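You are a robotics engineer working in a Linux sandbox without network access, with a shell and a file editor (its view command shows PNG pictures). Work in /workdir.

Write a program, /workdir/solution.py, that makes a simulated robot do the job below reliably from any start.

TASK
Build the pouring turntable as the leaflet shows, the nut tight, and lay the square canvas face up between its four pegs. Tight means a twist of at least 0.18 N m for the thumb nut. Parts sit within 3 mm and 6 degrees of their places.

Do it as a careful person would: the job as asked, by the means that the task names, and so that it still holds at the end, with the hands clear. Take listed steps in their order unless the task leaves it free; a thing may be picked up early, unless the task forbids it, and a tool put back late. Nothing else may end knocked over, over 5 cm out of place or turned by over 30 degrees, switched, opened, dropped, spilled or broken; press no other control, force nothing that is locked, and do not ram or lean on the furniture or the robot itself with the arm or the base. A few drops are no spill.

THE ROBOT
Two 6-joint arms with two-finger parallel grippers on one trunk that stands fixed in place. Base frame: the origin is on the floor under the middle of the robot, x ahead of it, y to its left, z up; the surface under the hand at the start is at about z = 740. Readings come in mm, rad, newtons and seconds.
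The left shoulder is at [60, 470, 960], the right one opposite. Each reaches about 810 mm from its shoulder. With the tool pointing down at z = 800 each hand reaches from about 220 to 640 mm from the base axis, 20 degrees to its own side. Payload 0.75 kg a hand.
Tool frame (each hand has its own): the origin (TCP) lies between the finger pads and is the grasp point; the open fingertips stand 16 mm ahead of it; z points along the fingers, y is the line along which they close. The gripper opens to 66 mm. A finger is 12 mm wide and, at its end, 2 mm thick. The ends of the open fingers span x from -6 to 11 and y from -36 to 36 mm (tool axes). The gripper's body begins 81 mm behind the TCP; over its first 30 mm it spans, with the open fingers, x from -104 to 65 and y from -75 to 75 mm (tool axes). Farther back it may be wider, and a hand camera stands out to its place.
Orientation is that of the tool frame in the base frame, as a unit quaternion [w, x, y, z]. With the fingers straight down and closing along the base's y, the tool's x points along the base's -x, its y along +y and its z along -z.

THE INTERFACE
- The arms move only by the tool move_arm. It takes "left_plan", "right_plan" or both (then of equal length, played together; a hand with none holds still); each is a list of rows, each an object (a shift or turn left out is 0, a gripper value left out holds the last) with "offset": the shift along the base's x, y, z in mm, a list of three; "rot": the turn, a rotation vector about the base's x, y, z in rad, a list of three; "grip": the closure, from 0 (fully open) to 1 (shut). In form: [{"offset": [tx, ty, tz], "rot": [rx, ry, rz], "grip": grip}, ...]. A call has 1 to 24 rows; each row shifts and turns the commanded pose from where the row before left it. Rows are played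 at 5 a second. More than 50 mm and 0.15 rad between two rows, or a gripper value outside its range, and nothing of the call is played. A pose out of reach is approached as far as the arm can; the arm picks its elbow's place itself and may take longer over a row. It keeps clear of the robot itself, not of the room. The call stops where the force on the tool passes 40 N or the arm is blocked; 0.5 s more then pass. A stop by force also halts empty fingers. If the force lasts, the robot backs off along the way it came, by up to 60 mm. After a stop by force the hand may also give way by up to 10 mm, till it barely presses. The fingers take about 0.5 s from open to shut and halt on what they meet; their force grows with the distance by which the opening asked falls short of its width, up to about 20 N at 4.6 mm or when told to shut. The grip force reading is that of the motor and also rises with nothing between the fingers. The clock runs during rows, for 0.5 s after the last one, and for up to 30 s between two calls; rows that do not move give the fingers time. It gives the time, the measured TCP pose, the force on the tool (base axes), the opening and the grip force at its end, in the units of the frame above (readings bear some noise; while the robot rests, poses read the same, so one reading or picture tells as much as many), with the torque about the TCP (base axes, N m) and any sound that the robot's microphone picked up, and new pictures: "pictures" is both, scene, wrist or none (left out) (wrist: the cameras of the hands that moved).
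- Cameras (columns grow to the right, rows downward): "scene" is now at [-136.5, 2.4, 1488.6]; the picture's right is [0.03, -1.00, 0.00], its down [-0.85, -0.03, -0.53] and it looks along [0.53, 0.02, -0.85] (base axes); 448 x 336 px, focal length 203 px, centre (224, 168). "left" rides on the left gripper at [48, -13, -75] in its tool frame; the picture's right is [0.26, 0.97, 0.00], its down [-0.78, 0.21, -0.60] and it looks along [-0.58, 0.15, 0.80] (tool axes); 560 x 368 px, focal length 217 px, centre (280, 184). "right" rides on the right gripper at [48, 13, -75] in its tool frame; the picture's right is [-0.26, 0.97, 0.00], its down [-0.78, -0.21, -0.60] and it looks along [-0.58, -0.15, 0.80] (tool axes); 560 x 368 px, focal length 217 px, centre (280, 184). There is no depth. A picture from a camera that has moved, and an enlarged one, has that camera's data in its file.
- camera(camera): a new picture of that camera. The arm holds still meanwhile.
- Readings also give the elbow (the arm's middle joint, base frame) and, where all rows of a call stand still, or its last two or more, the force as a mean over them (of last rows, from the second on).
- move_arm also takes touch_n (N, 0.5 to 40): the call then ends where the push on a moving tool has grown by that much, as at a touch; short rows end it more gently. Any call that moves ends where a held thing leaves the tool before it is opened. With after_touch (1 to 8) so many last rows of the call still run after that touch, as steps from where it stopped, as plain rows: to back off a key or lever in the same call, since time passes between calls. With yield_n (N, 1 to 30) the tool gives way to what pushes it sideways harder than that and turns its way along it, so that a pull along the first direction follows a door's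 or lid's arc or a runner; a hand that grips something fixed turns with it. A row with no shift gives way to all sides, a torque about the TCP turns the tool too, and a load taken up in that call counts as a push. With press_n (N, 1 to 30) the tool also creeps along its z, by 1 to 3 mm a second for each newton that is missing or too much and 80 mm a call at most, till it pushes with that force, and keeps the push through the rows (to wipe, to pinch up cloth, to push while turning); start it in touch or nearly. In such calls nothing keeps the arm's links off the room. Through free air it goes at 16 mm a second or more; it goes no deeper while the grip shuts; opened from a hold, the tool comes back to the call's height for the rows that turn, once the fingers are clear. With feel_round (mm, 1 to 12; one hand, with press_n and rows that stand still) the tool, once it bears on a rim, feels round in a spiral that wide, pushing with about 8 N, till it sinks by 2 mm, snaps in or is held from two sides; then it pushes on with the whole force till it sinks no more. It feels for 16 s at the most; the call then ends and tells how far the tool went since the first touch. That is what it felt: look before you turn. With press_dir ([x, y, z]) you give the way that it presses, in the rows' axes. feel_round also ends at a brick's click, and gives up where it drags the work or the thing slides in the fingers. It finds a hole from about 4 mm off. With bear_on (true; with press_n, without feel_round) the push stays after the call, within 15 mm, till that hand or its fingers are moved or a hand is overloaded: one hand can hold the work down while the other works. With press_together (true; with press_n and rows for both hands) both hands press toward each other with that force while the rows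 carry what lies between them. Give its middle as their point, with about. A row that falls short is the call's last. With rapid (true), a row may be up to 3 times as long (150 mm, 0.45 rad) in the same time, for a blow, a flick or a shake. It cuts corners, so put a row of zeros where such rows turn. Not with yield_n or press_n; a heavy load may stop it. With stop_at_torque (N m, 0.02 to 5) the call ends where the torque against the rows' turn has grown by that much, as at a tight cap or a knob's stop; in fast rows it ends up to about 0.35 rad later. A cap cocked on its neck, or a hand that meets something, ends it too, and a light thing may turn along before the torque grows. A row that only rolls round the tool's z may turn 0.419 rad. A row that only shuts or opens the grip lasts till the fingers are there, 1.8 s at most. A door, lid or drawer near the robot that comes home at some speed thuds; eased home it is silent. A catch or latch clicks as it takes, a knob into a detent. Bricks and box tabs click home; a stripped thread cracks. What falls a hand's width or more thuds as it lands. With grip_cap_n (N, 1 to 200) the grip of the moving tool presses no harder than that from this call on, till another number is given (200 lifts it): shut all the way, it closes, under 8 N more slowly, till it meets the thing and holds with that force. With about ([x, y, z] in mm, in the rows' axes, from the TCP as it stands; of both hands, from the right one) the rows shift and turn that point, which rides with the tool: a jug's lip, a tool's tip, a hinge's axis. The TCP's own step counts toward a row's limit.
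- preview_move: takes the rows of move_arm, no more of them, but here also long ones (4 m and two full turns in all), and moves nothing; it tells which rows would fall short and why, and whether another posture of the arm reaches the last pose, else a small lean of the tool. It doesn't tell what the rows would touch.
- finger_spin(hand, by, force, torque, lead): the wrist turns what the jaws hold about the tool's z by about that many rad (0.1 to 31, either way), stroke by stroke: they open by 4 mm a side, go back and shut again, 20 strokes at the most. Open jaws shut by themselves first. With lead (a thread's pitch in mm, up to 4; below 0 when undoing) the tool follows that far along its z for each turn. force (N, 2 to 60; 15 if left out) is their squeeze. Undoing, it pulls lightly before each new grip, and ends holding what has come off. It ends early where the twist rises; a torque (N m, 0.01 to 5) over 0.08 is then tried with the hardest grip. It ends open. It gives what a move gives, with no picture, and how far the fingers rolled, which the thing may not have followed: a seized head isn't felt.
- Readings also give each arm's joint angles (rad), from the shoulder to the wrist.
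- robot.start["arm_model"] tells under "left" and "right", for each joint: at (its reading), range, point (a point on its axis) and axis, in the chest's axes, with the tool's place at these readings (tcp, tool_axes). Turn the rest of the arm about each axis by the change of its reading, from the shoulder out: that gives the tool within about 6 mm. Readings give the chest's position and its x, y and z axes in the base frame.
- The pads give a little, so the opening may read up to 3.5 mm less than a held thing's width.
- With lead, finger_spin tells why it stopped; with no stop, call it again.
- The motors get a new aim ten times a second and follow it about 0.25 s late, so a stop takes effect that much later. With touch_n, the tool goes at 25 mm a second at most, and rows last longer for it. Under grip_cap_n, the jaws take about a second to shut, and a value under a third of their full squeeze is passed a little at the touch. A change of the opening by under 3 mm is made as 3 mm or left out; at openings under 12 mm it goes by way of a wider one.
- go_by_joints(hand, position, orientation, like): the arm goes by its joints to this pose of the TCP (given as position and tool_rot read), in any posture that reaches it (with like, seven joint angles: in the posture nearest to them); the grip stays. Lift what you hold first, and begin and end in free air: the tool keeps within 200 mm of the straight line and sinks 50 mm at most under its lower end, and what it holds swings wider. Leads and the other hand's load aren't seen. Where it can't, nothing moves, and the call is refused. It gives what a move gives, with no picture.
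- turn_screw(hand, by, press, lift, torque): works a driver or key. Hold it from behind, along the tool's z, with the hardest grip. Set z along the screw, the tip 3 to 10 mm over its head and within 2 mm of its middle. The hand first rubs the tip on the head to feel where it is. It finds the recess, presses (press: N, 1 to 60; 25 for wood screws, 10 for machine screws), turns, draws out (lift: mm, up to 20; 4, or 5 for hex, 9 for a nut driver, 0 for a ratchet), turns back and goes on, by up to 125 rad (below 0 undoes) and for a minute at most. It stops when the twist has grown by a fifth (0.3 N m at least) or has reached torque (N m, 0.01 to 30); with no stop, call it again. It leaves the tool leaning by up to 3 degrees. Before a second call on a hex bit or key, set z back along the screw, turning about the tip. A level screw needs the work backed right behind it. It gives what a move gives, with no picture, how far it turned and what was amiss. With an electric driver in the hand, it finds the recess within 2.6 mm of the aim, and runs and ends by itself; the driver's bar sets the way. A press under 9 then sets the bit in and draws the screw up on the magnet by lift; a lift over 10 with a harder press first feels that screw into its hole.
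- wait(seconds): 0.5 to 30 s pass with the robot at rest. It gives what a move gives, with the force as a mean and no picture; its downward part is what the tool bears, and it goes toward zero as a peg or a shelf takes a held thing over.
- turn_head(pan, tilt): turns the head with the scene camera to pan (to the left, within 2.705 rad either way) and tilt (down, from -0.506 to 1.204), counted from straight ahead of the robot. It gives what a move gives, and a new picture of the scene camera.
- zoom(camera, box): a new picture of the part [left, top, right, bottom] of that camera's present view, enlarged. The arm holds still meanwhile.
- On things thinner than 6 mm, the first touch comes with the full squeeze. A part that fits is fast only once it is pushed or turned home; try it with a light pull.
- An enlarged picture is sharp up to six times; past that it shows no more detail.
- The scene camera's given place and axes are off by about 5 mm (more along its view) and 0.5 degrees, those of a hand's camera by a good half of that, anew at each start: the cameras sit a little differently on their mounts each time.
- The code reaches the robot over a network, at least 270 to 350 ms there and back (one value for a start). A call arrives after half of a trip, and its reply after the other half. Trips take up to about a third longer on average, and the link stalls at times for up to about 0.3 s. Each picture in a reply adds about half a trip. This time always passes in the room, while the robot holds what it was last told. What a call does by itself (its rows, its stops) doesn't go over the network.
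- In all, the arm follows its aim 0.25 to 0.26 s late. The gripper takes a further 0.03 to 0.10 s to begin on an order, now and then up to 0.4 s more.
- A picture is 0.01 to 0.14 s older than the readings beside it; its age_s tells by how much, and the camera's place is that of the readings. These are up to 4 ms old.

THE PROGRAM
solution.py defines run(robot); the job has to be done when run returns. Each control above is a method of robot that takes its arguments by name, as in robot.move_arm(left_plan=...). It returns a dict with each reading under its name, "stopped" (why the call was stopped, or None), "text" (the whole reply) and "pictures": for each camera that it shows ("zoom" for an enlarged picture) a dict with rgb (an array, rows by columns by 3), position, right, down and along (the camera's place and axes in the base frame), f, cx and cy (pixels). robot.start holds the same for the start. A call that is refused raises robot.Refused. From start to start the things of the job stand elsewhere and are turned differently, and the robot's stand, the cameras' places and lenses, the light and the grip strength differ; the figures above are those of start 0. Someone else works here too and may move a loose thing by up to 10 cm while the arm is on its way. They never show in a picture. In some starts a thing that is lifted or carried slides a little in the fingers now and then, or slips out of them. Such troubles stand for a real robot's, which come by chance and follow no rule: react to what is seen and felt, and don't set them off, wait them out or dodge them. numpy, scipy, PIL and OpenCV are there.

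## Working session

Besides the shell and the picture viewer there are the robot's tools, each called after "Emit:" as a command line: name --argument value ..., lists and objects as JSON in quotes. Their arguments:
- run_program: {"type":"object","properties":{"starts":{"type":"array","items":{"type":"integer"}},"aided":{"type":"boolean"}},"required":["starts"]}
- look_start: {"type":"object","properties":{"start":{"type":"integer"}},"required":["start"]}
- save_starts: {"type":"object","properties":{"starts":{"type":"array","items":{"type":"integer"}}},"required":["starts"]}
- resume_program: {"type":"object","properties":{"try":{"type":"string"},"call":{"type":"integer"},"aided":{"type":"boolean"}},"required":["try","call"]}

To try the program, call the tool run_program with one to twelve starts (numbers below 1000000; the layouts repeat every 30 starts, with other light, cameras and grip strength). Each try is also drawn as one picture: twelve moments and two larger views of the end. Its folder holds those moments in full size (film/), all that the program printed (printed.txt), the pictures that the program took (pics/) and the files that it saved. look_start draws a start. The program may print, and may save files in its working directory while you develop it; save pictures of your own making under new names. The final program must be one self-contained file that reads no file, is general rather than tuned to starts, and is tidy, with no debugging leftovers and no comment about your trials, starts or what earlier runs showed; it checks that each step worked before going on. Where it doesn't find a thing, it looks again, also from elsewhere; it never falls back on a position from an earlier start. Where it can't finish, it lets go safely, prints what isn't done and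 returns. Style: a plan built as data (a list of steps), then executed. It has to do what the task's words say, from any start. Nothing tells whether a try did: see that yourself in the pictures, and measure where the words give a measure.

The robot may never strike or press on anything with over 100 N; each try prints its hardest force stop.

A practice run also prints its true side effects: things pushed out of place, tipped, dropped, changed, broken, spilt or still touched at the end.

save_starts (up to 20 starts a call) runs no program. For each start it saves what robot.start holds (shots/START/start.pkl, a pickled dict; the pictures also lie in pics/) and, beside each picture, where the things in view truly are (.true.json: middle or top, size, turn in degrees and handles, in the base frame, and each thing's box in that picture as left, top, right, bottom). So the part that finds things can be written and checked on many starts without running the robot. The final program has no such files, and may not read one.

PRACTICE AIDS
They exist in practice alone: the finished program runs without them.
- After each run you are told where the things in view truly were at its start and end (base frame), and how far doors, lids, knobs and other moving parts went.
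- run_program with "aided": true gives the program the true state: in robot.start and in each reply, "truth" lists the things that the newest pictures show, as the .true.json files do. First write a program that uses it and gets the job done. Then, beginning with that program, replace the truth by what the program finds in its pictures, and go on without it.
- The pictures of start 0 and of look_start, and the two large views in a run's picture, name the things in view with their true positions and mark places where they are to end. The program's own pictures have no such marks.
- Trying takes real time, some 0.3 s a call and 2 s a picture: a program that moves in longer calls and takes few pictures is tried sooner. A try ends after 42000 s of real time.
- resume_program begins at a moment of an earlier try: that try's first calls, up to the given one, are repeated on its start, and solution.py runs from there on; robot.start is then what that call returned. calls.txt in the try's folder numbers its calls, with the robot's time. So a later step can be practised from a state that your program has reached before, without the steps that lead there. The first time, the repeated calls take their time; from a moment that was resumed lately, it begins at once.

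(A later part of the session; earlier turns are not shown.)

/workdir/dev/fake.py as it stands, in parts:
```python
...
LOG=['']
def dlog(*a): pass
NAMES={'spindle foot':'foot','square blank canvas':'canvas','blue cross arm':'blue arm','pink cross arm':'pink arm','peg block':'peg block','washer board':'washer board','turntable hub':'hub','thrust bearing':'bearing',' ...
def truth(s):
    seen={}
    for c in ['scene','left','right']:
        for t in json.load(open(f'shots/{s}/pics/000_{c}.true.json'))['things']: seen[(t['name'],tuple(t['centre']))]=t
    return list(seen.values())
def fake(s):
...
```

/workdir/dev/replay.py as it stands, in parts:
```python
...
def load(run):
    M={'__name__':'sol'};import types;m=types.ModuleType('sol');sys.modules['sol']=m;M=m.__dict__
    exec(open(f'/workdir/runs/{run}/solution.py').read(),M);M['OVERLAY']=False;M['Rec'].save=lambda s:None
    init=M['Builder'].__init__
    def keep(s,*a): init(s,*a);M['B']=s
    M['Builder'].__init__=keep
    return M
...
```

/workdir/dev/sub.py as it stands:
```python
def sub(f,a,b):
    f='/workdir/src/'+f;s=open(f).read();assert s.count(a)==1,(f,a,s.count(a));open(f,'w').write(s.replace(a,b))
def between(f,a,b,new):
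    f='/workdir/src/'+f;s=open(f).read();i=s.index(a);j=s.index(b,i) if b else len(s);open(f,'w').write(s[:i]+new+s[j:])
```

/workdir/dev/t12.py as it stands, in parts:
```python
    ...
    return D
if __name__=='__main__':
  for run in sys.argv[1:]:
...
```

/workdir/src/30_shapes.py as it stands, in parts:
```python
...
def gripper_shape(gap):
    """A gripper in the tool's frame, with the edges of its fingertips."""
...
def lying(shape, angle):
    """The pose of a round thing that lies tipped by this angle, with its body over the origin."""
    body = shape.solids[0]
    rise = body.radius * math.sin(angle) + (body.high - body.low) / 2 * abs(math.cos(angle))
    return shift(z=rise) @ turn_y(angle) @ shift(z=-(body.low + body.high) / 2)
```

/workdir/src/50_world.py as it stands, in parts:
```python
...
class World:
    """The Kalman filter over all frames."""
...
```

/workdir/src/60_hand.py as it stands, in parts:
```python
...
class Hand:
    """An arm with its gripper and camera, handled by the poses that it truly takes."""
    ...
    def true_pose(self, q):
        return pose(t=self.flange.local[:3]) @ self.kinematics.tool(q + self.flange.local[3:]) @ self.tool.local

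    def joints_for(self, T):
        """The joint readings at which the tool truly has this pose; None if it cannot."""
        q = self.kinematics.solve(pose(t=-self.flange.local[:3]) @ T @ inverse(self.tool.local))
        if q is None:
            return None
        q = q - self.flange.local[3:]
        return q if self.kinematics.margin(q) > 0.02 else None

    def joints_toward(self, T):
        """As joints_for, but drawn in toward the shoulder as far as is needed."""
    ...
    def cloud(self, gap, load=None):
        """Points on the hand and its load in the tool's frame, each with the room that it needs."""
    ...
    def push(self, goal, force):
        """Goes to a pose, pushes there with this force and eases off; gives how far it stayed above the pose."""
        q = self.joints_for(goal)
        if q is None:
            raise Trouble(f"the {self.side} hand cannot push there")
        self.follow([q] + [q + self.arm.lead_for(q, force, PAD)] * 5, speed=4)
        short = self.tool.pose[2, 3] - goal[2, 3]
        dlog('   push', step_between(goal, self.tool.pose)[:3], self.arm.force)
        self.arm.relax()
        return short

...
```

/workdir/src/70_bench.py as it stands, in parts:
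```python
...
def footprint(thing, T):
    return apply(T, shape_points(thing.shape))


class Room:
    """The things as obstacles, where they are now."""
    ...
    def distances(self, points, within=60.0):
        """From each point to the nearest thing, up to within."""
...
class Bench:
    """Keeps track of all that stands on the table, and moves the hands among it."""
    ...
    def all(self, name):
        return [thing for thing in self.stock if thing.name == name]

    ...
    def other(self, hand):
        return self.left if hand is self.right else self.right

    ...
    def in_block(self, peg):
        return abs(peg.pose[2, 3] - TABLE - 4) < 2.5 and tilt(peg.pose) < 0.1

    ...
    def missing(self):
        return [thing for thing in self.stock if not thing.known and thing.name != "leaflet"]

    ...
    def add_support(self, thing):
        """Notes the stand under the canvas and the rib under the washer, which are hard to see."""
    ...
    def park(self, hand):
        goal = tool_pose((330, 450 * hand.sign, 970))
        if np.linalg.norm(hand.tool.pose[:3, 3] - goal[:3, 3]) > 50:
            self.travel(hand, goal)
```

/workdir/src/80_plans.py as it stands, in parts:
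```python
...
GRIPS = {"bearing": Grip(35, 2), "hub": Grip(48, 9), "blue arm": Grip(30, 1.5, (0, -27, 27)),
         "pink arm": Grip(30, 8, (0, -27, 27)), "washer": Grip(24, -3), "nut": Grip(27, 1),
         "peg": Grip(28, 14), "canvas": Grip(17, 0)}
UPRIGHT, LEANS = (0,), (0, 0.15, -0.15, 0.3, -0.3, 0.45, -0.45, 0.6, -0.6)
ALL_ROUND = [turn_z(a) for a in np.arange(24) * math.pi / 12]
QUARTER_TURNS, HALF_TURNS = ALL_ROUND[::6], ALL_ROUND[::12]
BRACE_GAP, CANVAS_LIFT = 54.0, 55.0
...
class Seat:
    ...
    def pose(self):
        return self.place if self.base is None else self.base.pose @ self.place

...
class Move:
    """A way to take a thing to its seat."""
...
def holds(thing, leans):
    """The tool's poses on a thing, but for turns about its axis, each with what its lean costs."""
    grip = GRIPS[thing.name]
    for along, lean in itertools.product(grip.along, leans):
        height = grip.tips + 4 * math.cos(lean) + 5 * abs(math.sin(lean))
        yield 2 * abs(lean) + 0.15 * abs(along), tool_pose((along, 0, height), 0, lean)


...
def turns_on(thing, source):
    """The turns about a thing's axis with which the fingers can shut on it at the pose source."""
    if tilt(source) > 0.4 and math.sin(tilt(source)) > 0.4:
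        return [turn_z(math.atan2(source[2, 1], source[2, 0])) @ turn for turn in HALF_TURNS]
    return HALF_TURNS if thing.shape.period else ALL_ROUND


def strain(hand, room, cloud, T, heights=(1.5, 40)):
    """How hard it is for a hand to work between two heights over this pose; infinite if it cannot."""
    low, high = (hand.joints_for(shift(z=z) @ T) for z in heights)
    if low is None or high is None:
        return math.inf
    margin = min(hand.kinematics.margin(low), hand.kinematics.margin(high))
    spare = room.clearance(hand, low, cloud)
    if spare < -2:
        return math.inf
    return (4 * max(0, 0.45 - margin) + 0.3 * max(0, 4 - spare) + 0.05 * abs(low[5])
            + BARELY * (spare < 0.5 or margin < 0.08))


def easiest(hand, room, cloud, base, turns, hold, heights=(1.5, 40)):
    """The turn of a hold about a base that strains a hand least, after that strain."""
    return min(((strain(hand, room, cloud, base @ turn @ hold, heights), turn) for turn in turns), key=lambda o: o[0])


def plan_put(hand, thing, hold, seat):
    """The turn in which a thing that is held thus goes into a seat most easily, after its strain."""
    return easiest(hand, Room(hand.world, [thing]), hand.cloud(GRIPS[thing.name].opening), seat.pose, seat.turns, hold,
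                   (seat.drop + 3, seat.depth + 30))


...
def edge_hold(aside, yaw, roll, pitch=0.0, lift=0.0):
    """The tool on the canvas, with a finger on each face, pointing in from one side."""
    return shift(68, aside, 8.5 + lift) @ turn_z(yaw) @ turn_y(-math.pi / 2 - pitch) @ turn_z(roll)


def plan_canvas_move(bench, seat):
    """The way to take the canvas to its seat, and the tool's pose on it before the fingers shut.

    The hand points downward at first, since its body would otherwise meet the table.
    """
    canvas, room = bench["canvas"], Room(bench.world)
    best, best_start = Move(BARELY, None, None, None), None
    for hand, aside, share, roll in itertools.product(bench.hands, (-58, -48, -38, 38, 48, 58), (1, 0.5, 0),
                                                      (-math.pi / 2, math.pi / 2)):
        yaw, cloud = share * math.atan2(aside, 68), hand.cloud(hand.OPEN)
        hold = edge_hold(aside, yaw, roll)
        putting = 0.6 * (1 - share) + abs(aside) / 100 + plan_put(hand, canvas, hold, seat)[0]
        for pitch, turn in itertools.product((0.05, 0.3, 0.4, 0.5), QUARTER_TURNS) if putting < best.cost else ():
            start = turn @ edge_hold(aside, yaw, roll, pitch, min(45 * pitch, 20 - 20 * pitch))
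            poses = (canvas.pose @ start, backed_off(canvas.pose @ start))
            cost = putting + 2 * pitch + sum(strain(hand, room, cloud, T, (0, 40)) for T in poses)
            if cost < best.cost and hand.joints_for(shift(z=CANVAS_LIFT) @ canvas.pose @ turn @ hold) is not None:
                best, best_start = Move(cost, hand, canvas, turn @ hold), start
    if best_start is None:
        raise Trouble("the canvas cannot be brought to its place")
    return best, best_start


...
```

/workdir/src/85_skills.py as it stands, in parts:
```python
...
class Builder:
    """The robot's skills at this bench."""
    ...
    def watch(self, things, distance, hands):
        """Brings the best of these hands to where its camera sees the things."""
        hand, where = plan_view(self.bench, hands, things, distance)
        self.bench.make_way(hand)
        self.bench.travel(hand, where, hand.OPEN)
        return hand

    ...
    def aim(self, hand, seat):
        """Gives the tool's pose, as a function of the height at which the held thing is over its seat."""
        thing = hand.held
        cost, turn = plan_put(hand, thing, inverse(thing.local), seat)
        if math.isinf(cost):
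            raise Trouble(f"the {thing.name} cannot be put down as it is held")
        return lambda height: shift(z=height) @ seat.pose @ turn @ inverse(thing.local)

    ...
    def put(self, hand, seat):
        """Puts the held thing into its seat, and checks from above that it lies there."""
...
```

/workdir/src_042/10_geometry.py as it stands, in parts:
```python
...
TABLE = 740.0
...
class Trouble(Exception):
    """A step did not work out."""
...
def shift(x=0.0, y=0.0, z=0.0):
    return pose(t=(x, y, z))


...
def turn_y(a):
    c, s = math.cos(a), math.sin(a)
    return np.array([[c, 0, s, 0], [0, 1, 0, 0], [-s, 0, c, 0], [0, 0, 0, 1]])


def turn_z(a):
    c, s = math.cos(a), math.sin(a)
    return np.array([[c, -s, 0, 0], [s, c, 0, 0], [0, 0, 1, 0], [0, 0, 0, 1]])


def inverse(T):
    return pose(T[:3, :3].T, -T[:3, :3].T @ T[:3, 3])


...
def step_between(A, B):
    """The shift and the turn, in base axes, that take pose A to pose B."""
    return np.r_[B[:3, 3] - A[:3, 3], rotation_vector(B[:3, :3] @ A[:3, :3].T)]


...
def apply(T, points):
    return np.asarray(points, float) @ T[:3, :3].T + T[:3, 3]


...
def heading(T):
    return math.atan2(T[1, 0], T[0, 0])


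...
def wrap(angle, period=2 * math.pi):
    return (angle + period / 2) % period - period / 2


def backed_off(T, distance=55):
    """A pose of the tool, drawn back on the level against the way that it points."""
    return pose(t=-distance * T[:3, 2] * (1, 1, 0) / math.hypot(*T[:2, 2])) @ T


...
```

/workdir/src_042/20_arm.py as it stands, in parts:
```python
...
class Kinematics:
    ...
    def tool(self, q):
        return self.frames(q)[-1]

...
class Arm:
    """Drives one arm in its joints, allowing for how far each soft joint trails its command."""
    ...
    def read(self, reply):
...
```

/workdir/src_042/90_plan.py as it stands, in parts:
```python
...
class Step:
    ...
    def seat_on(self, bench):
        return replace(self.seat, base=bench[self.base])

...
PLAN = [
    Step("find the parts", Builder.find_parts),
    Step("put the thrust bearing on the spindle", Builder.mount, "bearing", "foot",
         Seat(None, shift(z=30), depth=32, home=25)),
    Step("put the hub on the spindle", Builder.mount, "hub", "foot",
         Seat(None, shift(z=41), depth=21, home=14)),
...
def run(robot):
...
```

```bash
cd /workdir; cat > dev/mc.py <<'E'
"""mc.py first last : dry runs of the plan on shuffled layouts, kinematics only"""
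import os;os.environ['OMP_NUM_THREADS']=os.environ['OPENBLAS_NUM_THREADS']='1'
exec(open('/workdir/dev/fake.py').read())
import traceback
def dlog(*a): LOG.append(' '.join(map(str,a)))
tr=_err=lambda *a:''
TR=[truth(s) for s in range(20)]
GROUPS=[('foot','leaflet'),('bearing','hub','canvas'),('blue arm','pink arm','peg block','peg','washer board','nut','washer')]
def layout(seed):
    rg=np.random.default_rng(seed)
    class Rb:
        start=pickle.load(open(f'shots/{seed%20}/start.pkl','rb'))
        class Refused(Exception): pass
    while True:
        B=Builder(Rb);b=B.bench;z=np.zeros(6)
        for g in GROUPS:
            s=rg.integers(20);d=shift(*rg.normal(0,[8,12]))
            for t in TR[s]:
                n=NAMES.get(t['name'])
                if n not in g: continue
                th=next(x for x in b.all(n) if not x.known);c=t['centre'];yaw=math.radians(t['yaw'])
                if n=='leaflet': T=shift(c[0],c[1],TABLE)@turn_z(yaw+math.pi/2)@shift(-71.5)
                elif t.get('tilt',0)>20: T=shift(c[0],c[1],TABLE)@turn_z(rg.uniform(0,6.3))@lying(th.shape,2.24)
                else: T=shift(c[0],c[1],round(c[2]-th.shape.height/2+.3))@turn_z(yaw)
                b.world.put(th,None,d@T,z)
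        if b['blue arm'].known and not b['pink arm'].known:
            b.world.put(b['pink arm'],None,shift(max(195,b['blue arm'].pose[0,3]-rg.uniform(55,90)),b['blue arm'].pose[1,3]+rg.uniform(-40,40),TABLE)@turn_z(rg.normal(1.57,.08)),z)
        if b.missing(): continue
        if not b['leaflet'].known: b.world.put(b['leaflet'],None,shift(rg.uniform(630,720),rg.uniform(-50,150),TABLE),z)
        what=''
        if seed%2:
            th=b[rg.choice(['bearing','hub','blue arm','pink arm','foot'])];a=rg.uniform(0,6.3);r=rg.uniform(40,100)
            th.local=shift(r*math.cos(a),r*math.sin(a))@th.local;what=th.name
        for n in ('canvas','washer'): b.add_support(b[n])
        ok=True
        for th in b.stock:
            if th.name in ('foot','bearing','hub','blue arm','pink arm','canvas') or th.name=='peg' and not b.in_block(th):
                P=footprint(th,th.pose)
                ok&=Room(b.world,[th,b.stand,b.deck] if th.name=='canvas' else [th,b.deck]).distances(P).min()>12 and P[:,0].min()>180
        if ok: return B,what
def setq(h,q): h.arm.q=np.array(q);h.arm.lead=np.zeros(6)
def follow(h,path,speed=35,gap=None,**o):
    if gap is not None: h.set_gap(gap)
    setq(h,path[-1])
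def set_gap(h,gap): h.squeezing=gap==0;h.arm.gap=gap;h.gripper.shape=gripper_shape(gap)
def jump(h,goal,*a,**k):
    q=h.joints_toward(goal)
    if q is None: raise Trouble('jump')
    setq(h,q);return step_between(h.tool.pose,goal)[:3]
Hand.follow=follow;Hand.set_gap=set_gap;Hand.hover=Hand.settle=Hand.haul=jump;Arm.relax=lambda s:None;Hand.feel_in=lambda s:None
def push(h,goal,force):
    if h.joints_for(goal) is None: raise Trouble('cannot push there')
    return 0
Hand.push=push
def grasp(s,move,off,spread,askew=0):
    h,t=move.hand,move.thing;h.set_gap(GRIPS[t.name].width-1);h.squeezing=True;h.held,h.hold=t,move.hold;s.world.put(t,h.tool,inverse(move.hold),np.zeros(6))
def lower(s,h,seat,glide): jump(h,pose(t=seat.pose[:3,3]-h.held.pose[:3,3]+(0,0,seat.drop))@h.tool.pose);return True
def gauge(s,h,t,seat,yaws):
    if t.parent is not seat.base: return None
    return 6 if t.name=='nut' and not getattr(s,'spun',0) else 0
def spin(s,h,nut,seat): s.spun=1;s.world.put(nut,seat.base,seat.place,np.zeros(6));b=s.bench;b['blue arm'].local=b['blue arm'].local@turn_z(-0.05);return .3
Builder.grasp=grasp;Builder.lower=lower;Builder.gauge=gauge;Builder.spin_tight=spin;Builder.see=lambda s,*a,**k:{}
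Builder.examine=lambda s,t:s.watch([t],140,s.bench.hands)
Builder.find_parts=lambda s:[s.bench.park(h) for h in s.bench.hands]
World.pin=lambda *a:None
_print=print
def dry(seed):
    global print
    B,what=layout(seed);out=[];LOG[:]=[''];init=Builder.__init__
    desc=' '.join(f'{t.name}{t.pose[:2,3].round()}' for t in B.bench.stock)
    Builder.__init__=lambda s,r:s.__dict__.update(B.__dict__);print=lambda *a:out.append(' '.join(a));t0=time.time()
    try: run(B.robot)
    except Exception: out.append('CRASH '+traceback.format_exc()[-400:])
    finally: Builder.__init__=init;print=_print
    out=[o[:110] for o in out if not o.startswith(('The nut','The turn'))]
    bad=any(o.startswith(('Not','CRASH')) for o in out)
    print(seed,what,'FAIL' if bad else 'ok','%.0fs'%(time.time()-t0),[l.split()[0] for l in LOG if l.startswith(('relay','drag','shove','pass'))],list(dict.fromkeys(o for o in out if not o.startswith('Not'))),flush=True)
    return B,desc
if __name__=='__main__':
    for seed in range(int(sys.argv[1]),int(sys.argv[2])): dry(seed)
E
timeout 500 python3 dev/mc.py 0 8
```

```text
0  FAIL 0s [] ['CRASH Traceback (most recent call last):\n  File "/workdir/dev/mc.py", line 72, in dry\n    try: run(B.robot)\n  ']
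1 blue arm FAIL 0s [] ['CRASH Traceback (most recent call last):\n  File "/workdir/dev/mc.py", line 72, in dry\n    try: run(B.robot)\n  ']
2  FAIL 0s [] ['CRASH Traceback (most recent call last):\n  File "/workdir/dev/mc.py", line 72, in dry\n    try: run(B.robot)\n  ']
3 bearing FAIL 0s [] ['CRASH Traceback (most recent call last):\n  File "/workdir/dev/mc.py", line 72, in dry\n    try: run(B.robot)\n  ']
4  FAIL 0s [] ['CRASH Traceback (most recent call last):\n  File "/workdir/dev/mc.py", line 72, in dry\n    try: run(B.robot)\n  ']
5 hub FAIL 0s [] ['CRASH Traceback (most recent call last):\n  File "/workdir/dev/mc.py", line 72, in dry\n    try: run(B.robot)\n  ']
6  FAIL 0s [] ['CRASH Traceback (most recent call last):\n  File "/workdir/dev/mc.py", line 72, in dry\n    try: run(B.robot)\n  ']
7 hub FAIL 0s [] ['CRASH Traceback (most recent call last):\n  File "/workdir/dev/mc.py", line 72, in dry\n    try: run(B.robot)\n  ']
```

```bash
cd /workdir; sed -i 's/^Builder.find_parts=lambda s:\[s.bench.park(h) for h in s.bench.hands\]/Bench.survey=lambda s:[s.park(h) for h in s.hands]/; s/out=\[o\[:110\] for/out=[o[:110] if o[0]!="C" else o[-300:] for/' dev/mc.py; timeout 500 python3 dev/mc.py 0 8
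```

```text
0  FAIL 20s ['shove', 'drag'] ['Trying to set the thumb nut on the stud: the nut cannot be brought to its place.']
1 blue arm FAIL 22s ['shove', 'drag'] ['Trying to set the thumb nut on the stud: the nut cannot be brought to its place.']
2  FAIL 12s ['shove'] ['Trying to set the thumb nut on the stud: the nut cannot be brought to its place.']
3 bearing FAIL 18s ['shove', 'drag'] ['Trying to set the thumb nut on the stud: the nut cannot be brought to its place.']
4  FAIL 15s ['shove'] ['Trying to set the thumb nut on the stud: the nut cannot be brought to its place.']
5 hub FAIL 21s ['shove'] ['Trying to set the thumb nut on the stud: the nut cannot be brought to its place.']
6  FAIL 20s ['shove'] ['Trying to set the thumb nut on the stud: the nut cannot be brought to its place.']
7 hub FAIL 21s [] ['Trying to set the thumb nut on the stud: the nut cannot be brought to its place.']
```

```bash
cd /workdir; cat > /tmp/d.py <<'E'
__name__='x'
exec(open('/workdir/dev/mc.py').read())
B,d=dry(2);print(d);b=B.bench;nut=b['nut'];seat=PLAN[7].seat_on(b)
print('\n'.join(LOG[:40]))
print(nut.pose,nut.known,seat.pose,[h.gripper.makes_way for h in b.hands],[(t.name,t.pose[:3,3]) for t in b.world.things if t.known])
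(_,hold),=holds(nut,UPRIGHT)
for h in b.hands: print(plan_put(h,nut,hold,seat)[0],easiest(h,Room(b.world),h.cloud(42),nut.pose,ALL_ROUND,hold)[0])
E
python3 /tmp/d.py
```

```text
2  FAIL 12s ['shove'] ['Trying to set the thumb nut on the stud: the nut cannot be brought to its place.']
canvas[391. 245.] foot[443.  46.] leaflet[598. 159.] blue arm[ 372. -220.] pink arm[ 310. -223.] peg block[ 438. -244.] washer board[580. -68.] hub[228. 143.] bearing[282. 328.] peg[ 444. -162.] peg[ 440. -217.] peg[ 436. -272.] peg[ 433. -327.] nut[577. -89.] washer[569. -41.]

== find the parts 
== put the thrust bearing on the spindle bearing
move bearing left 1.26 lean 0.3
   miss [-0.  -0.   0.5]
== put the hub on the spindle hub
move hub left 0.65 lean 0.15
   miss [-0.   0.   0.5]
== slide the foot within reach of both hands 
shove left [-63.25 -56.35   0.  ]
== put the blue arm on the stud blue arm
move blue arm right 1.18 lean 0.15
   miss [ 0.  -0.   0.5]
== put the pink arm across it pink arm
move pink arm right 1.1 lean 0.15
   miss [0. 0. 6.]
== put the washer on the stud washer
move washer right 3.0 lean 0.6
   miss [0. 0. 6.]
== set the thumb nut on the stud nut
!! TROUBLE the nut cannot be brought to its place
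== recover
== set the thumb nut on the stud nut
!! TROUBLE the nut cannot be brought to its place
== recover
== set the thumb nut on the stud nut
!! TROUBLE the nut cannot be brought to its place
== recover
== set the thumb nut on the stud nut
!! TROUBLE the nut cannot be brought to its place
== recover
== set the thumb nut on the stud nut
!! TROUBLE the nut cannot be brought to its place
== recover
== set the thumb nut on the stud nut
!! TROUBLE the nut cannot be brought to its place
[[  0.48  -0.87   0.   576.66]
 [  0.87   0.48   0.   -88.54]
 [  0.     0.     1.   748.  ]
 [  0.     0.     0.     1.  ]] True [[ -0.95  -0.31   0.   380.  ]
 [  0.31  -0.95   0.   -10.  ]
 [  0.     0.     1.   825.  ]
 [  0.     0.     0.     1.  ]] [True, True] [('gripper', array([331.8, 450. , 982. ])), ('gripper', array([ 331.8, -450. ,  982. ])), ('canvas', array([390.52, 245.05, 780.  ])), ('foot', array([380., -10., 740.])), ('leaflet', array([598.02, 159.12, 740.  ])), ('blue arm', array([380., -10., 809.])), ('pink arm', array([380., -10., 809.])), ('peg block', array([ 437.66, -243.54,  740.  ])), ('washer board', array([579.66, -67.54, 744.  ])), ('hub', array([380., -10., 781.])), ('bearing', array([380., -10., 770.])), ('peg', array([ 443.66, -161.54,  744.  ])), ('peg', array([ 439.66, -216.54,  744.  ])), ('peg', array([ 435.66, -271.54,  744.  ])), ('peg', array([ 432.66, -326.54,  744.  ])), ('nut', array([576.66, -88.54, 748.  ])), ('washer', array([380., -10., 823.])), ('deck', array([  0.,   0., 740.])), ('stand', array([390.52, 245.05, 740.  ])), ('rib', array([568.66, -40.54, 748.  ]))]
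0.8149070786473297 inf
0.4185592648683852 inf
```

```bash
cd /workdir; sed -i "s/else: T=shift(c\[0\],c\[1\],round(c\[2\]-th.shape.height\/2+.3))@turn_z(yaw)/else: T=shift(c[0],c[1],TABLE if n=='washer board' else round(c[2]-th.shape.height\/2+.3))@turn_z(yaw)/" dev/mc.py; (timeout 560 python3 dev/mc.py 0 20 > /tmp/mc1 2>&1 & timeout 560 python3 dev/mc.py 20 40 > /tmp/mc2 2>&1; wait); cat /tmp/mc1 /tmp/mc2 | cut -c1-330
```

```text
0  ok 8s ['shove', 'drag'] []
1 blue arm ok 7s ['shove', 'drag'] []
2  ok 7s ['shove', 'relay'] []
3 bearing ok 7s ['shove', 'drag'] []
4  ok 6s ['shove'] []
5 hub ok 7s ['shove'] []
6  ok 7s ['shove'] []
7 hub ok 6s [] []
8  FAIL 3s ['shove'] ['Trying to put the pink arm across it: the pink arm cannot be taken hold of.']
9 bearing ok 8s ['relay'] []
10  ok 7s ['shove', 'relay'] []
11 blue arm FAIL 3s ['shove'] ['Trying to put the pink arm across it: the pink arm cannot be taken hold of.']
12  ok 6s ['shove'] []
13 blue arm ok 7s ['shove', 'drag'] []
14  ok 8s ['shove', 'shove'] []
15 hub ok 7s ['shove', 'drag'] []
16  ok 7s ['shove'] []
17 hub ok 6s ['shove'] []
18  ok 6s ['shove', 'relay'] []
19 bearing ok 6s ['pass'] []
20  ok 7s [] []
21 foot ok 7s ['shove', 'drag'] []
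22  ok 6s ['shove'] []
23 foot ok 6s ['shove'] []
24  ok 6s ['shove', 'drag'] []
25 hub ok 7s ['shove'] []
26  ok 7s ['shove'] []
27 hub FAIL 58s [] ['Trying to put the thrust bearing on the spindle: the bearing cannot be brought to its place.']
28  ok 7s ['shove', 'drag'] []
29 bearing ok 6s ['drag'] []
30  ok 7s ['drag'] []
31 bearing ok 7s ['shove', 'drag'] []
32  ok 7s ['shove'] []
33 foot ok 7s ['shove', 'relay'] []
34  ok 7s ['shove'] []
35 bearing ok 6s ['shove', 'pass'] []
36  ok 6s ['shove'] []
37 foot ok 6s ['shove', 'drag'] []
38  ok 6s ['drag'] []
39 hub ok 6s ['shove', 'drag'] []
```

```bash
cd /workdir; (timeout 570 python3 dev/mc.py 40 110 > /tmp/mc1 2>&1 & timeout 570 python3 dev/mc.py 110 180 > /tmp/mc2 2>&1; wait); cat /tmp/mc1 /tmp/mc2 | wc -l; cat /tmp/mc1 /tmp/mc2 | grep -v '\[\]$' | cut -c1-260; cat > /tmp/d.py <<'E'
__name__='x'
exec(open('/workdir/dev/mc.py').read())
for s in sys.argv[1:]:
    B,w=layout(int(s));print(s,w,' '.join(f'{t.name}{t.pose[:2,3].round()}'+('y%.0f'%math.degrees(wrap(heading(t.pose)-1.57,math.pi)) if t.shape.period else '') for t in B.bench.stock if t.name!='peg' or not B.bench.in_block(t)))
E
python3 /tmp/d.py 8 11 27 $(cat /tmp/mc1 /tmp/mc2 | grep FAIL | cut -d' ' -f1)
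```

```text
140
49 bearing ok 8s [] ['Trying to lay the canvas between the pegs: no free way for the left hand.']
53 pink arm ok 8s ['shove', 'drag'] ['Trying to lay the canvas between the pegs: no free way for the left hand.']
55 bearing FAIL 2s ['shove'] ['Trying to put the pink arm across it: the pink arm cannot be taken hold of.']
60  FAIL 6s [] ['Trying to lay the canvas between the pegs: the canvas cannot be brought to its place.']
71 blue arm FAIL 10s ['shove'] ['Trying to put the blue arm on the stud: the blue arm cannot be brought to its place.']
75 pink arm ok 8s ['shove', 'drag'] ['Trying to lay the canvas between the pegs: no free way for the left hand.']
77 hub FAIL 10s ['shove'] ['Trying to lay the canvas between the pegs: no free way for the left hand.', 'Trying to lay the canvas between the pegs: no canvas is to be found.']
106  FAIL 2s ['shove'] ['Trying to put the pink arm across it: the pink arm cannot be taken hold of.']
113 foot FAIL 2s ['shove'] ['Trying to put the pink arm across it: the pink arm cannot be taken hold of.']
150  ok 7s [] ['Trying to lay the canvas between the pegs: no free way for the left hand.']
172  FAIL 3s ['shove'] ['Trying to put the pink arm across it: the pink arm cannot be taken hold of.']
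8  canvas[390. 221.]y11 foot[430.  37.] leaflet[585. 149.]y-85 blue arm[265. -97.]y-3 pink arm[207. -99.]y4 peg block[ 340. -203.]y-11 washer board[ 459. -154.]y15 hub[227. 119.] bearing[281. 304.] nut[ 466. -178.] washer[ 451. -125.]
11 blue arm canvas[469. 268.]y-23 foot[422.  22.] leaflet[632. 111.]y-90 blue arm[307. -81.]y-3 pink arm[216. -96.]y-0 peg block[ 348. -210.]y-11 washer board[ 467. -161.]y15 hub[315. 244.] bearing[410. 156.] nut[ 474. -185.] washer[ 459. -132.]
27 hub canvas[396. 291.]y25 foot[511.  26.] leaflet[697.  98.]y-79 blue arm[ 291. -186.]y0 pink arm[ 226. -182.]y-0 peg block[ 350. -213.]y3 washer board[ 476. -217.]y-6 hub[343. 140.] bearing[385. 188.] peg[ 319. -393.] nut[ 451. -241.] washer[ 479. -188.]
55 bearing canvas[420. 254.]y-19 foot[498.  17.] leaflet[684.  90.]y-79 blue arm[ 283. -104.]y-3 pink arm[217. -82.]y8 peg block[ 358. -210.]y-11 washer board[ 477. -161.]y15 hub[206. 149.] bearing[226. 320.] nut[ 484. -185.] washer[ 469. -132.]
60  canvas[329. 203.]y6 foot[348.  29.] leaflet[662.  76.]y-90 blue arm[ 318. -385.]y1 pink arm[ 245. -335.]y3 peg block[ 388. -274.]y4 washer board[ 557. -279.]y8 hub[336. 366.] bearing[515. -42.] nut[ 561. -303.] washer[ 553. -249.]
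71 blue arm canvas[460. 230.]y7 foot[441.  53.] leaflet[596. 166.]y-85 blue arm[ 334. -211.]y1 pink arm[ 248. -194.]y2 peg block[ 383. -194.]y0 washer board[ 540. -171.]y-32 hub[476. -51.] bearing[331. 290.] peg[ 503. -282.] nut[ 543. -208.] washer[ 556. -145.]
77 hub canvas[501. 250.]y-25 foot[470.  13.] leaflet[640. -13.]y-90 blue arm[ 303. -168.]y1 pink arm[ 249. -176.]y-2 peg block[ 397. -216.]y-5 washer board[ 532. -165.]y1 hub[253. 153.] bearing[371.  -5.] peg[ 448. -372.] nut[ 533. -204.] washer[ 532. -135.]
106  canvas[390. 310.]y25 foot[521.  92.] leaflet[659. 149.]y-90 blue arm[ 272. -110.]y-3 pink arm[203. -71.]y-4 peg block[ 347. -216.]y-11 washer board[ 466. -167.]y15 hub[272. 160.] bearing[379. 207.] nut[ 473. -191.] washer[ 458. -138.]
113 foot canvas[319. 201.]y6 foot[392.  76.] leaflet[685.   7.]y-90 blue arm[ 293. -102.]y-3 pink arm[236. -85.]y-9 peg block[ 368. -208.]y-11 washer board[ 487. -159.]y15 hub[326. 364.] bearing[505. -44.] nut[ 494. -183.] washer[ 479. -130.]
172  canvas[388. 321.]y25 foot[499. -19.] leaflet[653. 146.]y-90 blue arm[ 280. -110.]y-3 pink arm[222. -82.]y-3 peg block[ 355. -216.]y-11 washer board[ 474. -167.]y15 hub[270. 171.] bearing[377. 218.] nut[ 481. -191.] washer[ 466. -138.]
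```

```bash
cd /workdir; cat > /tmp/d.py <<'E'
__name__='x'
exec(open('/workdir/dev/mc.py').read())
trav=Bench.travel
def t2(self,hand,goal,gap=None):
    try: trav(self,hand,goal,gap)
    except Trouble:
        start,end=hand.arm.q,hand.joints_for(goal);cloud=hand.cloud(max(hand.arm.gap,gap or 0),hand.held)
        _print('start',start,hand.tool.pose[:3,3],'end',end,goal[:3,3],'other',self.other(hand).tool.pose[:3,3],self.other(hand).tool.pose[:3,2])
        for q in np.linspace(start,end,9):
            P=apply(hand.true_pose(q),cloud[0]);r=Room(self.world,[hand.held],[self.other(hand).gripper]);al=r.things;ds=[]
            for t in al: r.things=[t];ds.append((round((r.distances(P)-cloud[1]).min()),t[0].name))
            _print('  ',sorted(ds)[:2],hand.true_pose(q)[:3,3].round())
        raise SystemExit
Bench.travel=t2
for s in (49,53,77,150):
    try: dry(s)
    except SystemExit: pass
E
python3 /tmp/d.py
```

```text
start [-0.69  0.73  2.46  2.36  1.61 -1.61] [436.48 342.04 843.5 ] end [-0.64  0.63  2.2  -2.48  1.32 -1.76] [368.46  88.43 882.5 ] other [416.62 -65.16 992.12] [-0.28  0.49 -0.83]
   [(11, 'deck'), (28, 'stand')] [436. 342. 844.]
   [(7, 'deck'), (50, 'bearing')] [399. 447. 846.]
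   [(20, 'deck'), (50, 'bearing')] [307. 504. 840.]
   [(-49, 'deck'), (50, 'bearing')] [198. 492. 825.]
   [(-50, 'deck'), (50, 'bearing')] [115. 411. 812.]
   [(-51, 'deck'), (50, 'bearing')] [ 92. 290. 809.]
   [(-50, 'deck'), (50, 'bearing')] [140. 171. 822.]
   [(-23, 'deck'), (8, 'blue arm')] [244.  96. 850.]
   [(18, 'pink arm'), (23, 'peg')] [368.  88. 882.]
start [-0.74  0.73  2.46  2.31  1.6   1.54] [429.68 333.64 843.5 ] end [-0.66  0.57  2.43 -2.41  1.47  1.48] [295.81 117.68 882.5 ] other [336.21 -37.06 991.27] [-0.28  0.49 -0.83]
   [(4, 'deck'), (28, 'stand')] [430. 334. 844.]
   [(-6, 'deck'), (50, 'bearing')] [388. 442. 850.]
   [(-24, 'deck'), (50, 'bearing')] [293. 506. 853.]
   [(-24, 'deck'), (50, 'bearing')] [179. 503. 850.]
   [(-48, 'deck'), (50, 'bearing')] [ 87. 434. 847.]
   [(-50, 'deck'), (50, 'bearing')] [ 51. 323. 846.]
   [(-44, 'deck'), (39, 'pink arm')] [ 84. 209. 853.]
   [(-10, 'deck'), (16, 'peg')] [176. 131. 866.]
   [(18, 'pink arm'), (23, 'peg')] [296. 118. 883.]
start [-0.85  0.73  2.38  2.47  1.55  1.59] [423.81 244.07 843.5 ] end [-0.75  0.57  2.43 -2.48  1.47  1.49] [278.17 101.1  882.5 ] other [220.54  28.13 991.16] [ 0.56 -0.   -0.83]
   [(-3, 'deck'), (28, 'stand')] [424. 244. 844.]
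   [(-7, 'deck'), (50, 'bearing')] [410. 369. 844.]
   [(-27, 'deck'), (50, 'bearing')] [326. 460. 841.]
   [(-32, 'deck'), (50, 'bearing')] [207. 483. 837.]
   [(-47, 'deck'), (50, 'bearing')] [ 99. 430. 835.]
   [(-53, 'deck'), (50, 'bearing')] [ 44. 322. 838.]
   [(-51, 'deck'), (50, 'bearing')] [ 65. 202. 849.]
   [(-21, 'deck'), (9, 'peg')] [154. 117. 866.]
   [(12, 'deck'), (18, 'blue arm')] [278. 101. 882.]
start [-0.7   0.73  2.45  2.34  1.6  -1.6 ] [436.33 338.79 843.5 ] end [-0.66  0.63  2.18 -2.49  1.31 -1.77] [371.02  80.54 882.5 ] other [419.31 -74.58 991.6 ] [-0.28  0.49 -0.83]
   [(11, 'deck'), (28, 'stand')] [436. 339. 844.]
   [(7, 'deck'), (50, 'bearing')] [399. 443. 845.]
   [(20, 'deck'), (50, 'bearing')] [308. 500. 837.]
   [(-50, 'deck'), (50, 'bearing')] [200. 486. 821.]
   [(-50, 'deck'), (50, 'bearing')] [118. 405. 807.]
   [(-50, 'deck'), (50, 'bearing')] [ 95. 283. 804.]
   [(-50, 'deck'), (50, 'bearing')] [143. 164. 819.]
   [(-26, 'deck'), (7, 'blue arm')] [246.  89. 849.]
   [(18, 'pink arm'), (23, 'peg')] [371.  81. 883.]
```

```bash
cd /workdir; cat > /tmp/p.py <<'E'
exec(open('/workdir/dev/sub.py').read())
sub('80_plans.py','''def strain(hand, room, cloud, T, heights=(1.5, 40)):
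    """How hard it is for a hand to work between two heights over this pose; infinite if it cannot."""''',
'''def strain(hand, room, cloud, T, heights=(1.5, 40), since=None):
    """How hard it is for a hand to work between two heights over this pose; infinite if it cannot.

    since is the posture that it comes from with a load, if that matters.
    """''')
sub('80_plans.py','''    return (4 * max(0, 0.45 - margin) + 0.3 * max(0, 4 - spare) + 0.05 * abs(low[5])
''','''    swing = 0 if since is None else abs(low[3] - since[3])
    return (4 * max(0, 0.45 - margin) + 0.3 * max(0, 4 - spare) + 0.05 * abs(low[5]) + 1.5 * max(0, swing - 2)
''')
sub('80_plans.py','''def easiest(hand, room, cloud, base, turns, hold, heights=(1.5, 40)):
    """The turn of a hold about a base that strains a hand least, after that strain."""
    return min(((strain(hand, room, cloud, base @ turn @ hold, heights), turn) for turn in turns), key=lambda o: o[0])


def plan_put(hand, thing, hold, seat):''','''def easiest(hand, room, cloud, base, turns, hold, *how):
    """The turn of a hold about a base that strains a hand least, after that strain."""
    return min(((strain(hand, room, cloud, base @ turn @ hold, *how), turn) for turn in turns), key=lambda o: o[0])


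def plan_put(hand, thing, hold, seat, since=None):''')
sub('80_plans.py','''(seat.drop + 3, seat.depth + 30))''','''(seat.drop + 3, seat.depth + 30), since)''')
between('80_plans.py','''        putting = 0.6 * (1 - share)''','''    if best_start is None''','''        if plan_put(hand, canvas, hold, seat)[0] >= best.cost:
            continue
        for turn in QUARTER_TURNS:
            lifted = hand.joints_for(shift(z=CANVAS_LIFT) @ canvas.pose @ turn @ hold)
            if lifted is None:
                continue
            putting = 0.6 * (1 - share) + abs(aside) / 100 + plan_put(hand, canvas, hold, seat, lifted)[0]
            for pitch in (0.05, 0.3, 0.4, 0.5) if putting < best.cost else ():
                start = turn @ edge_hold(aside, yaw, roll, pitch, min(45 * pitch, 20 - 20 * pitch))
                poses = (canvas.pose @ start, backed_off(canvas.pose @ start))
                cost = putting + 2 * pitch + sum(strain(hand, room, cloud, T, (0, 40)) for T in poses)
                if cost < best.cost:
                    best, best_start = Move(cost, hand, canvas, turn @ hold), start
''')
sub('85_skills.py','''plan_put(hand, thing, inverse(thing.local), seat)
        if math''','''plan_put(hand, thing, inverse(thing.local), seat, hand.arm.q)
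        if math''')
E
python3 /tmp/p.py; cat > /tmp/d.py <<'E'
__name__='x'
exec(open('/workdir/dev/mc.py').read())
for s in (49,53,77,150,75): dry(s);_print([l for l in LOG if l.startswith('canvas')])
for s in (8,11,55,106,113,172):
    B,d=dry(s);b=B.bench;arm=b['pink arm'];room=Room(b.world,[arm]);hole=apply(arm.pose,(0,0,14))
    print(' foot',b['foot'].pose[:2,3],'arm',hole,'now spare',room.distances(footprint(arm,arm.pose)).min())
    for x in (262,282): print('  ',[round(min(room.distances(footprint(arm, pose(t=share * np.array([x-hole[0],y,0])) @ arm.pose)).min() for share in (0.5, 1))) for y in (25,0,-25,-50,-75,-100,-150,-200)])
E
python3 /tmp/d.py; python3 - <<'E'
import json,glob
for s in range(20):
    T=json.load(open(f'/workdir/shots/{s}/pics/000_scene.true.json'))['things']
    print(s,[(t['name'][:9],[round(c) for c in t['centre'][:2]]) for t in T if t['name'][:4] in('blue','pink','spin') or t['name']=='square blank canvas'])
E
```

```text
49 bearing ok 5s [] []
['canvas left 2.44 [-68.   38.   18.5] [ 0.85 -0.22 -0.48]']
53 pink arm ok 5s ['shove', 'drag'] []
['canvas left 1.95 [-68. -38.  22.] [ 0.83  0.47 -0.3 ]']
77 hub ok 5s ['shove'] []
['canvas left 2.05 [-48. -68.  22.] [ 0.29  0.91 -0.3 ]']
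150  ok 4s [] []
['canvas left 2.42 [-68.   38.   18.5] [ 0.85 -0.22 -0.48]']
75 pink arm ok 5s ['shove', 'drag'] []
['canvas left 2.54 [-68.   48.   18.5] [ 0.84 -0.27 -0.48]']
8  FAIL 2s ['shove'] ['Trying to put the pink arm across it: the pink arm cannot be taken hold of.']
 foot [380. -10.] arm [206.6  -98.96 754.  ] now spare 7.845197947824829
   [36, 36, 34, 29, 24, 19, 17, 21]
   [17, 18, 14, 9, 4, 0, 2, 3]
11 blue arm FAIL 2s ['shove'] ['Trying to put the pink arm across it: the pink arm cannot be taken hold of.']
 foot [410. -30.] arm [215.69 -96.01 754.  ] now spare 21.80996106438559
   [45, 45, 45, 44, 40, 35, 29, 27]
   [39, 34, 30, 25, 20, 15, 11, 11]
55 bearing FAIL 2s ['shove'] ['Trying to put the pink arm across it: the pink arm cannot be taken hold of.']
 foot [390. -20.] arm [217.44 -82.03 754.  ] now spare 11.38438839608574
   [34, 34, 34, 34, 34, 34, 25, 30]
   [27, 31, 29, 25, 20, 15, 8, 14]
106  FAIL 2s ['shove'] ['Trying to put the pink arm across it: the pink arm cannot be taken hold of.']
 foot [390. -20.] arm [203.27 -71.36 754.  ] now spare 3.076625994895295
   [32, 32, 32, 32, 32, 32, 32, 31]
   [21, 19, 17, 16, 22, 26, 17, 12]
113 foot FAIL 2s ['shove'] ['Trying to put the pink arm across it: the pink arm cannot be taken hold of.']
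 foot [400. -20.] arm [236.28 -85.26 754.  ] now spare 28.08089300430126
   [41, 41, 38, 40, 41, 41, 41, 41]
   [25, 21, 18, 21, 30, 43, 41, 33]
172  FAIL 3s ['shove'] ['Trying to put the pink arm across it: the pink arm cannot be taken hold of.']
 foot [400. -20.] arm [222.06 -81.83 754.  ] now spare 23.326025387165004
   [43, 43, 43, 43, 43, 43, 41, 36]
   [31, 29, 28, 29, 36, 31, 21, 19]
0 [('spindle f', [435, 88]), ('blue cros', [273, -108]), ('square bl', [424, 327])]
1 [('spindle f', [344, -26]), ('blue cros', [320, -379]), ('pink cros', [247, -329]), ('square bl', [337, 189])]
2 [('spindle f', [515, 95]), ('blue cros', [369, -142]), ('pink cros', [296, -191]), ('square bl', [520, 285])]
3 [('spindle f', [507, 0]), ('blue cros', [312, -251]), ('pink cros', [253, -190]), ('square bl', [419, 258])]
4 [('spindle f', [299, 42]), ('blue cros', [280, -203]), ('square bl', [415, 253])]
5 [('spindle f', [354, 31]), ('blue cros', [262, -210]), ('square bl', [391, 306])]
6 [('spindle f', [361, 11]), ('blue cros', [269, -238]), ('square bl', [393, 249])]
7 [('spindle f', [494, -16]), ('blue cros', [330, -223]), ('pink cros', [357, -432]), ('square bl', [475, 261])]
8 [('spindle f', [341, 27]), ('blue cros', [271, -212]), ('square bl', [390, 304])]
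9 [('spindle f', [462, 21]), ('blue cros', [313, -167]), ('pink cros', [259, -175]), ('square bl', [463, 273])]
10 [('spindle f', [516, 2]), ('blue cros', [393, -247]), ('pink cros', [297, -256]), ('square bl', [523, 239])]
11 [('spindle f', [436, 18]), ('blue cros', [378, -225]), ('pink cros', [316, -228]), ('square bl', [508, 318])]
12 [('spindle f', [400, 47]), ('blue cros', [369, -205]), ('pink cros', [306, -162]), ('square bl', [570, 248])]
13 [('spindle f', [465, 104]), ('blue cros', [287, -177]), ('pink cros', [204, -212]), ('square bl', [422, 315])]
14 [('spindle f', [441, 53]), ('blue cros', [280, -178]), ('square bl', [433, 268])]
15 [('spindle f', [392, 30]), ('blue cros', [370, -182]), ('pink cros', [296, -232]), ('square bl', [471, 299])]
16 [('spindle f', [438, 41]), ('blue cros', [301, -158]), ('pink cros', [234, -163]), ('square bl', [439, 270])]
17 [('spindle f', [327, -8]), ('blue cros', [282, -248]), ('pink cros', [222, -259]), ('square bl', [467, 231])]
18 [('spindle f', [371, 11]), ('blue cros', [281, -245]), ('pink cros', [205, -166]), ('square bl', [320, 269])]
19 [('spindle f', [501, 25]), ('blue cros', [328, -197]), ('pink cros', [272, -233]), ('square bl', [502, 241])]
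```

```bash
cd /workdir; cat > /tmp/d.py <<'E'
__name__='x'
exec(open('/workdir/dev/mc.py').read())
for s in (8,113):
    B,d=dry(s);b=B.bench;arm=b['pink arm'];room=Room(b.world,[arm]);hole=apply(arm.pose,(0,0,14));corner=np.array([-2.5,0,16])
    for hand,lean,yaw in itertools.product(b.hands,(0.3,0.45,0.6),(0,.3,-.3,.6,-.6)):
        T = pose(t=hole) @ turn_z(yaw) @ shift(1.2, 0, -2.5) @ turn_y(math.pi + lean) @ pose(t=-corner);o=[]
        for way in ((0,0,0),(262-hole[0],0,0),(262-hole[0],-60,0)):
            q=hand.joints_for(shift(*way)@shift(z=1.5)@T)
            if q is None: o.append('reach');continue
            cl=hand.cloud(0);P=apply(hand.true_pose(q),cl[0]);r=Room(b.world,[arm]);al=r.things;ds=[]
            for t in al: r.things=[t];ds.append((round((r.distances(P)-cl[1]).min()),t[0].name))
            o.append(min(ds))
        print(hand.side,lean,yaw,o)
E
python3 /tmp/d.py
```

```text
8  FAIL 2s ['shove'] ['Trying to put the pink arm across it: the pink arm cannot be taken hold of.']
left 0.3 0 ['reach', 'reach', 'reach']
left 0.3 0.3 [(4, 'deck'), 'reach', 'reach']
left 0.3 -0.3 ['reach', 'reach', 'reach']
left 0.3 0.6 [(0, 'deck'), (0, 'blue arm'), 'reach']
left 0.3 -0.6 ['reach', 'reach', 'reach']
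left 0.45 0 ['reach', 'reach', 'reach']
left 0.45 0.3 [(5, 'blue arm'), 'reach', 'reach']
left 0.45 -0.3 ['reach', 'reach', 'reach']
left 0.45 0.6 [(5, 'deck'), (-14, 'blue arm'), 'reach']
left 0.45 -0.6 ['reach', 'reach', 'reach']
left 0.6 0 ['reach', 'reach', 'reach']
left 0.6 0.3 ['reach', 'reach', 'reach']
left 0.6 -0.3 ['reach', 'reach', 'reach']
left 0.6 0.6 [(-4, 'blue arm'), (-20, 'hub'), 'reach']
left 0.6 -0.6 ['reach', 'reach', 'reach']
right 0.3 0 [(4, 'deck'), (0, 'blue arm'), (11, 'blue arm')]
right 0.3 0.3 [(2, 'deck'), (0, 'blue arm'), (0, 'blue arm')]
right 0.3 -0.3 [(4, 'deck'), (0, 'blue arm'), (23, 'blue arm')]
right 0.3 0.6 [(0, 'deck'), (0, 'blue arm'), (0, 'blue arm')]
right 0.3 -0.6 [(0, 'deck'), (12, 'blue arm'), (20, 'blue arm')]
right 0.45 0 [(5, 'blue arm'), (-14, 'blue arm'), (11, 'blue arm')]
right 0.45 0.3 [(5, 'blue arm'), (-14, 'blue arm'), (-12, 'blue arm')]
right 0.45 -0.3 [(10, 'blue arm'), (-8, 'blue arm'), (10, 'blue arm')]
right 0.45 0.6 [(5, 'deck'), (-14, 'blue arm'), (-12, 'blue arm')]
right 0.45 -0.6 [(5, 'deck'), (3, 'blue arm'), (16, 'blue arm')]
right 0.6 0 [(-6, 'blue arm'), (-11, 'blue arm'), (7, 'blue arm')]
right 0.6 0.3 [(-6, 'blue arm'), (-11, 'blue arm'), (-16, 'blue arm')]
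right 0.6 -0.3 [(-1, 'peg'), (-8, 'blue arm'), (-1, 'blue arm')]
right 0.6 0.6 [(-4, 'blue arm'), (-20, 'hub'), (-16, 'blue arm')]
right 0.6 -0.6 [(2, 'peg'), (-5, 'blue arm'), (14, 'blue arm')]
113 foot FAIL 2s ['shove'] ['Trying to put the pink arm across it: the pink arm cannot be taken hold of.']
left 0.3 0 ['reach', 'reach', 'reach']
left 0.3 0.3 [(0, 'blue arm'), 'reach', 'reach']
left 0.3 -0.3 ['reach', 'reach', 'reach']
left 0.3 0.6 [(0, 'blue arm'), (-2, 'blue arm'), 'reach']
left 0.3 -0.6 ['reach', 'reach', 'reach']
left 0.45 0 ['reach', 'reach', 'reach']
left 0.45 0.3 [(-14, 'blue arm'), 'reach', 'reach']
left 0.45 -0.3 ['reach', 'reach', 'reach']
left 0.45 0.6 [(-10, 'blue arm'), (-14, 'blue arm'), 'reach']
left 0.45 -0.6 ['reach', 'reach', 'reach']
left 0.6 0 ['reach', 'reach', 'reach']
left 0.6 0.3 ['reach', 'reach', 'reach']
left 0.6 -0.3 ['reach', 'reach', 'reach']
left 0.6 0.6 [(-15, 'blue arm'), (-19, 'hub'), 'reach']
left 0.6 -0.6 ['reach', 'reach', 'reach']
right 0.3 0 [(0, 'blue arm'), (-2, 'blue arm'), (6, 'blue arm')]
right 0.3 0.3 [(0, 'blue arm'), (-2, 'blue arm'), (6, 'blue arm')]
right 0.3 -0.3 [(6, 'blue arm'), (-7, 'blue arm'), (6, 'blue arm')]
right 0.3 0.6 [(0, 'blue arm'), (-2, 'blue arm'), (0, 'blue arm')]
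right 0.3 -0.6 [(6, 'blue arm'), (-1, 'blue arm'), (11, 'blue arm')]
right 0.45 0 [(-14, 'blue arm'), (-10, 'blue arm'), (-4, 'blue arm')]
right 0.45 0.3 [(-14, 'blue arm'), (-14, 'blue arm'), (-4, 'blue arm')]
right 0.45 -0.3 [(-4, 'blue arm'), (-10, 'blue arm'), (3, 'blue arm')]
right 0.45 0.6 [(-10, 'blue arm'), (-14, 'blue arm'), (-14, 'blue arm')]
right 0.45 -0.6 [(-4, 'blue arm'), (-4, 'blue arm'), (10, 'blue arm')]
right 0.6 0 [(-15, 'blue arm'), (-15, 'blue arm'), (-15, 'blue arm')]
right 0.6 0.3 [(-15, 'blue arm'), (-19, 'hub'), (-14, 'blue arm')]
right 0.6 -0.3 [(-15, 'blue arm'), (-15, 'blue arm'), (3, 'blue arm')]
right 0.6 0.6 [(-15, 'blue arm'), (-19, 'hub'), (-16, 'blue arm')]
right 0.6 -0.6 [(-15, 'blue arm'), (-6, 'blue arm'), (7, 'peg')]
```

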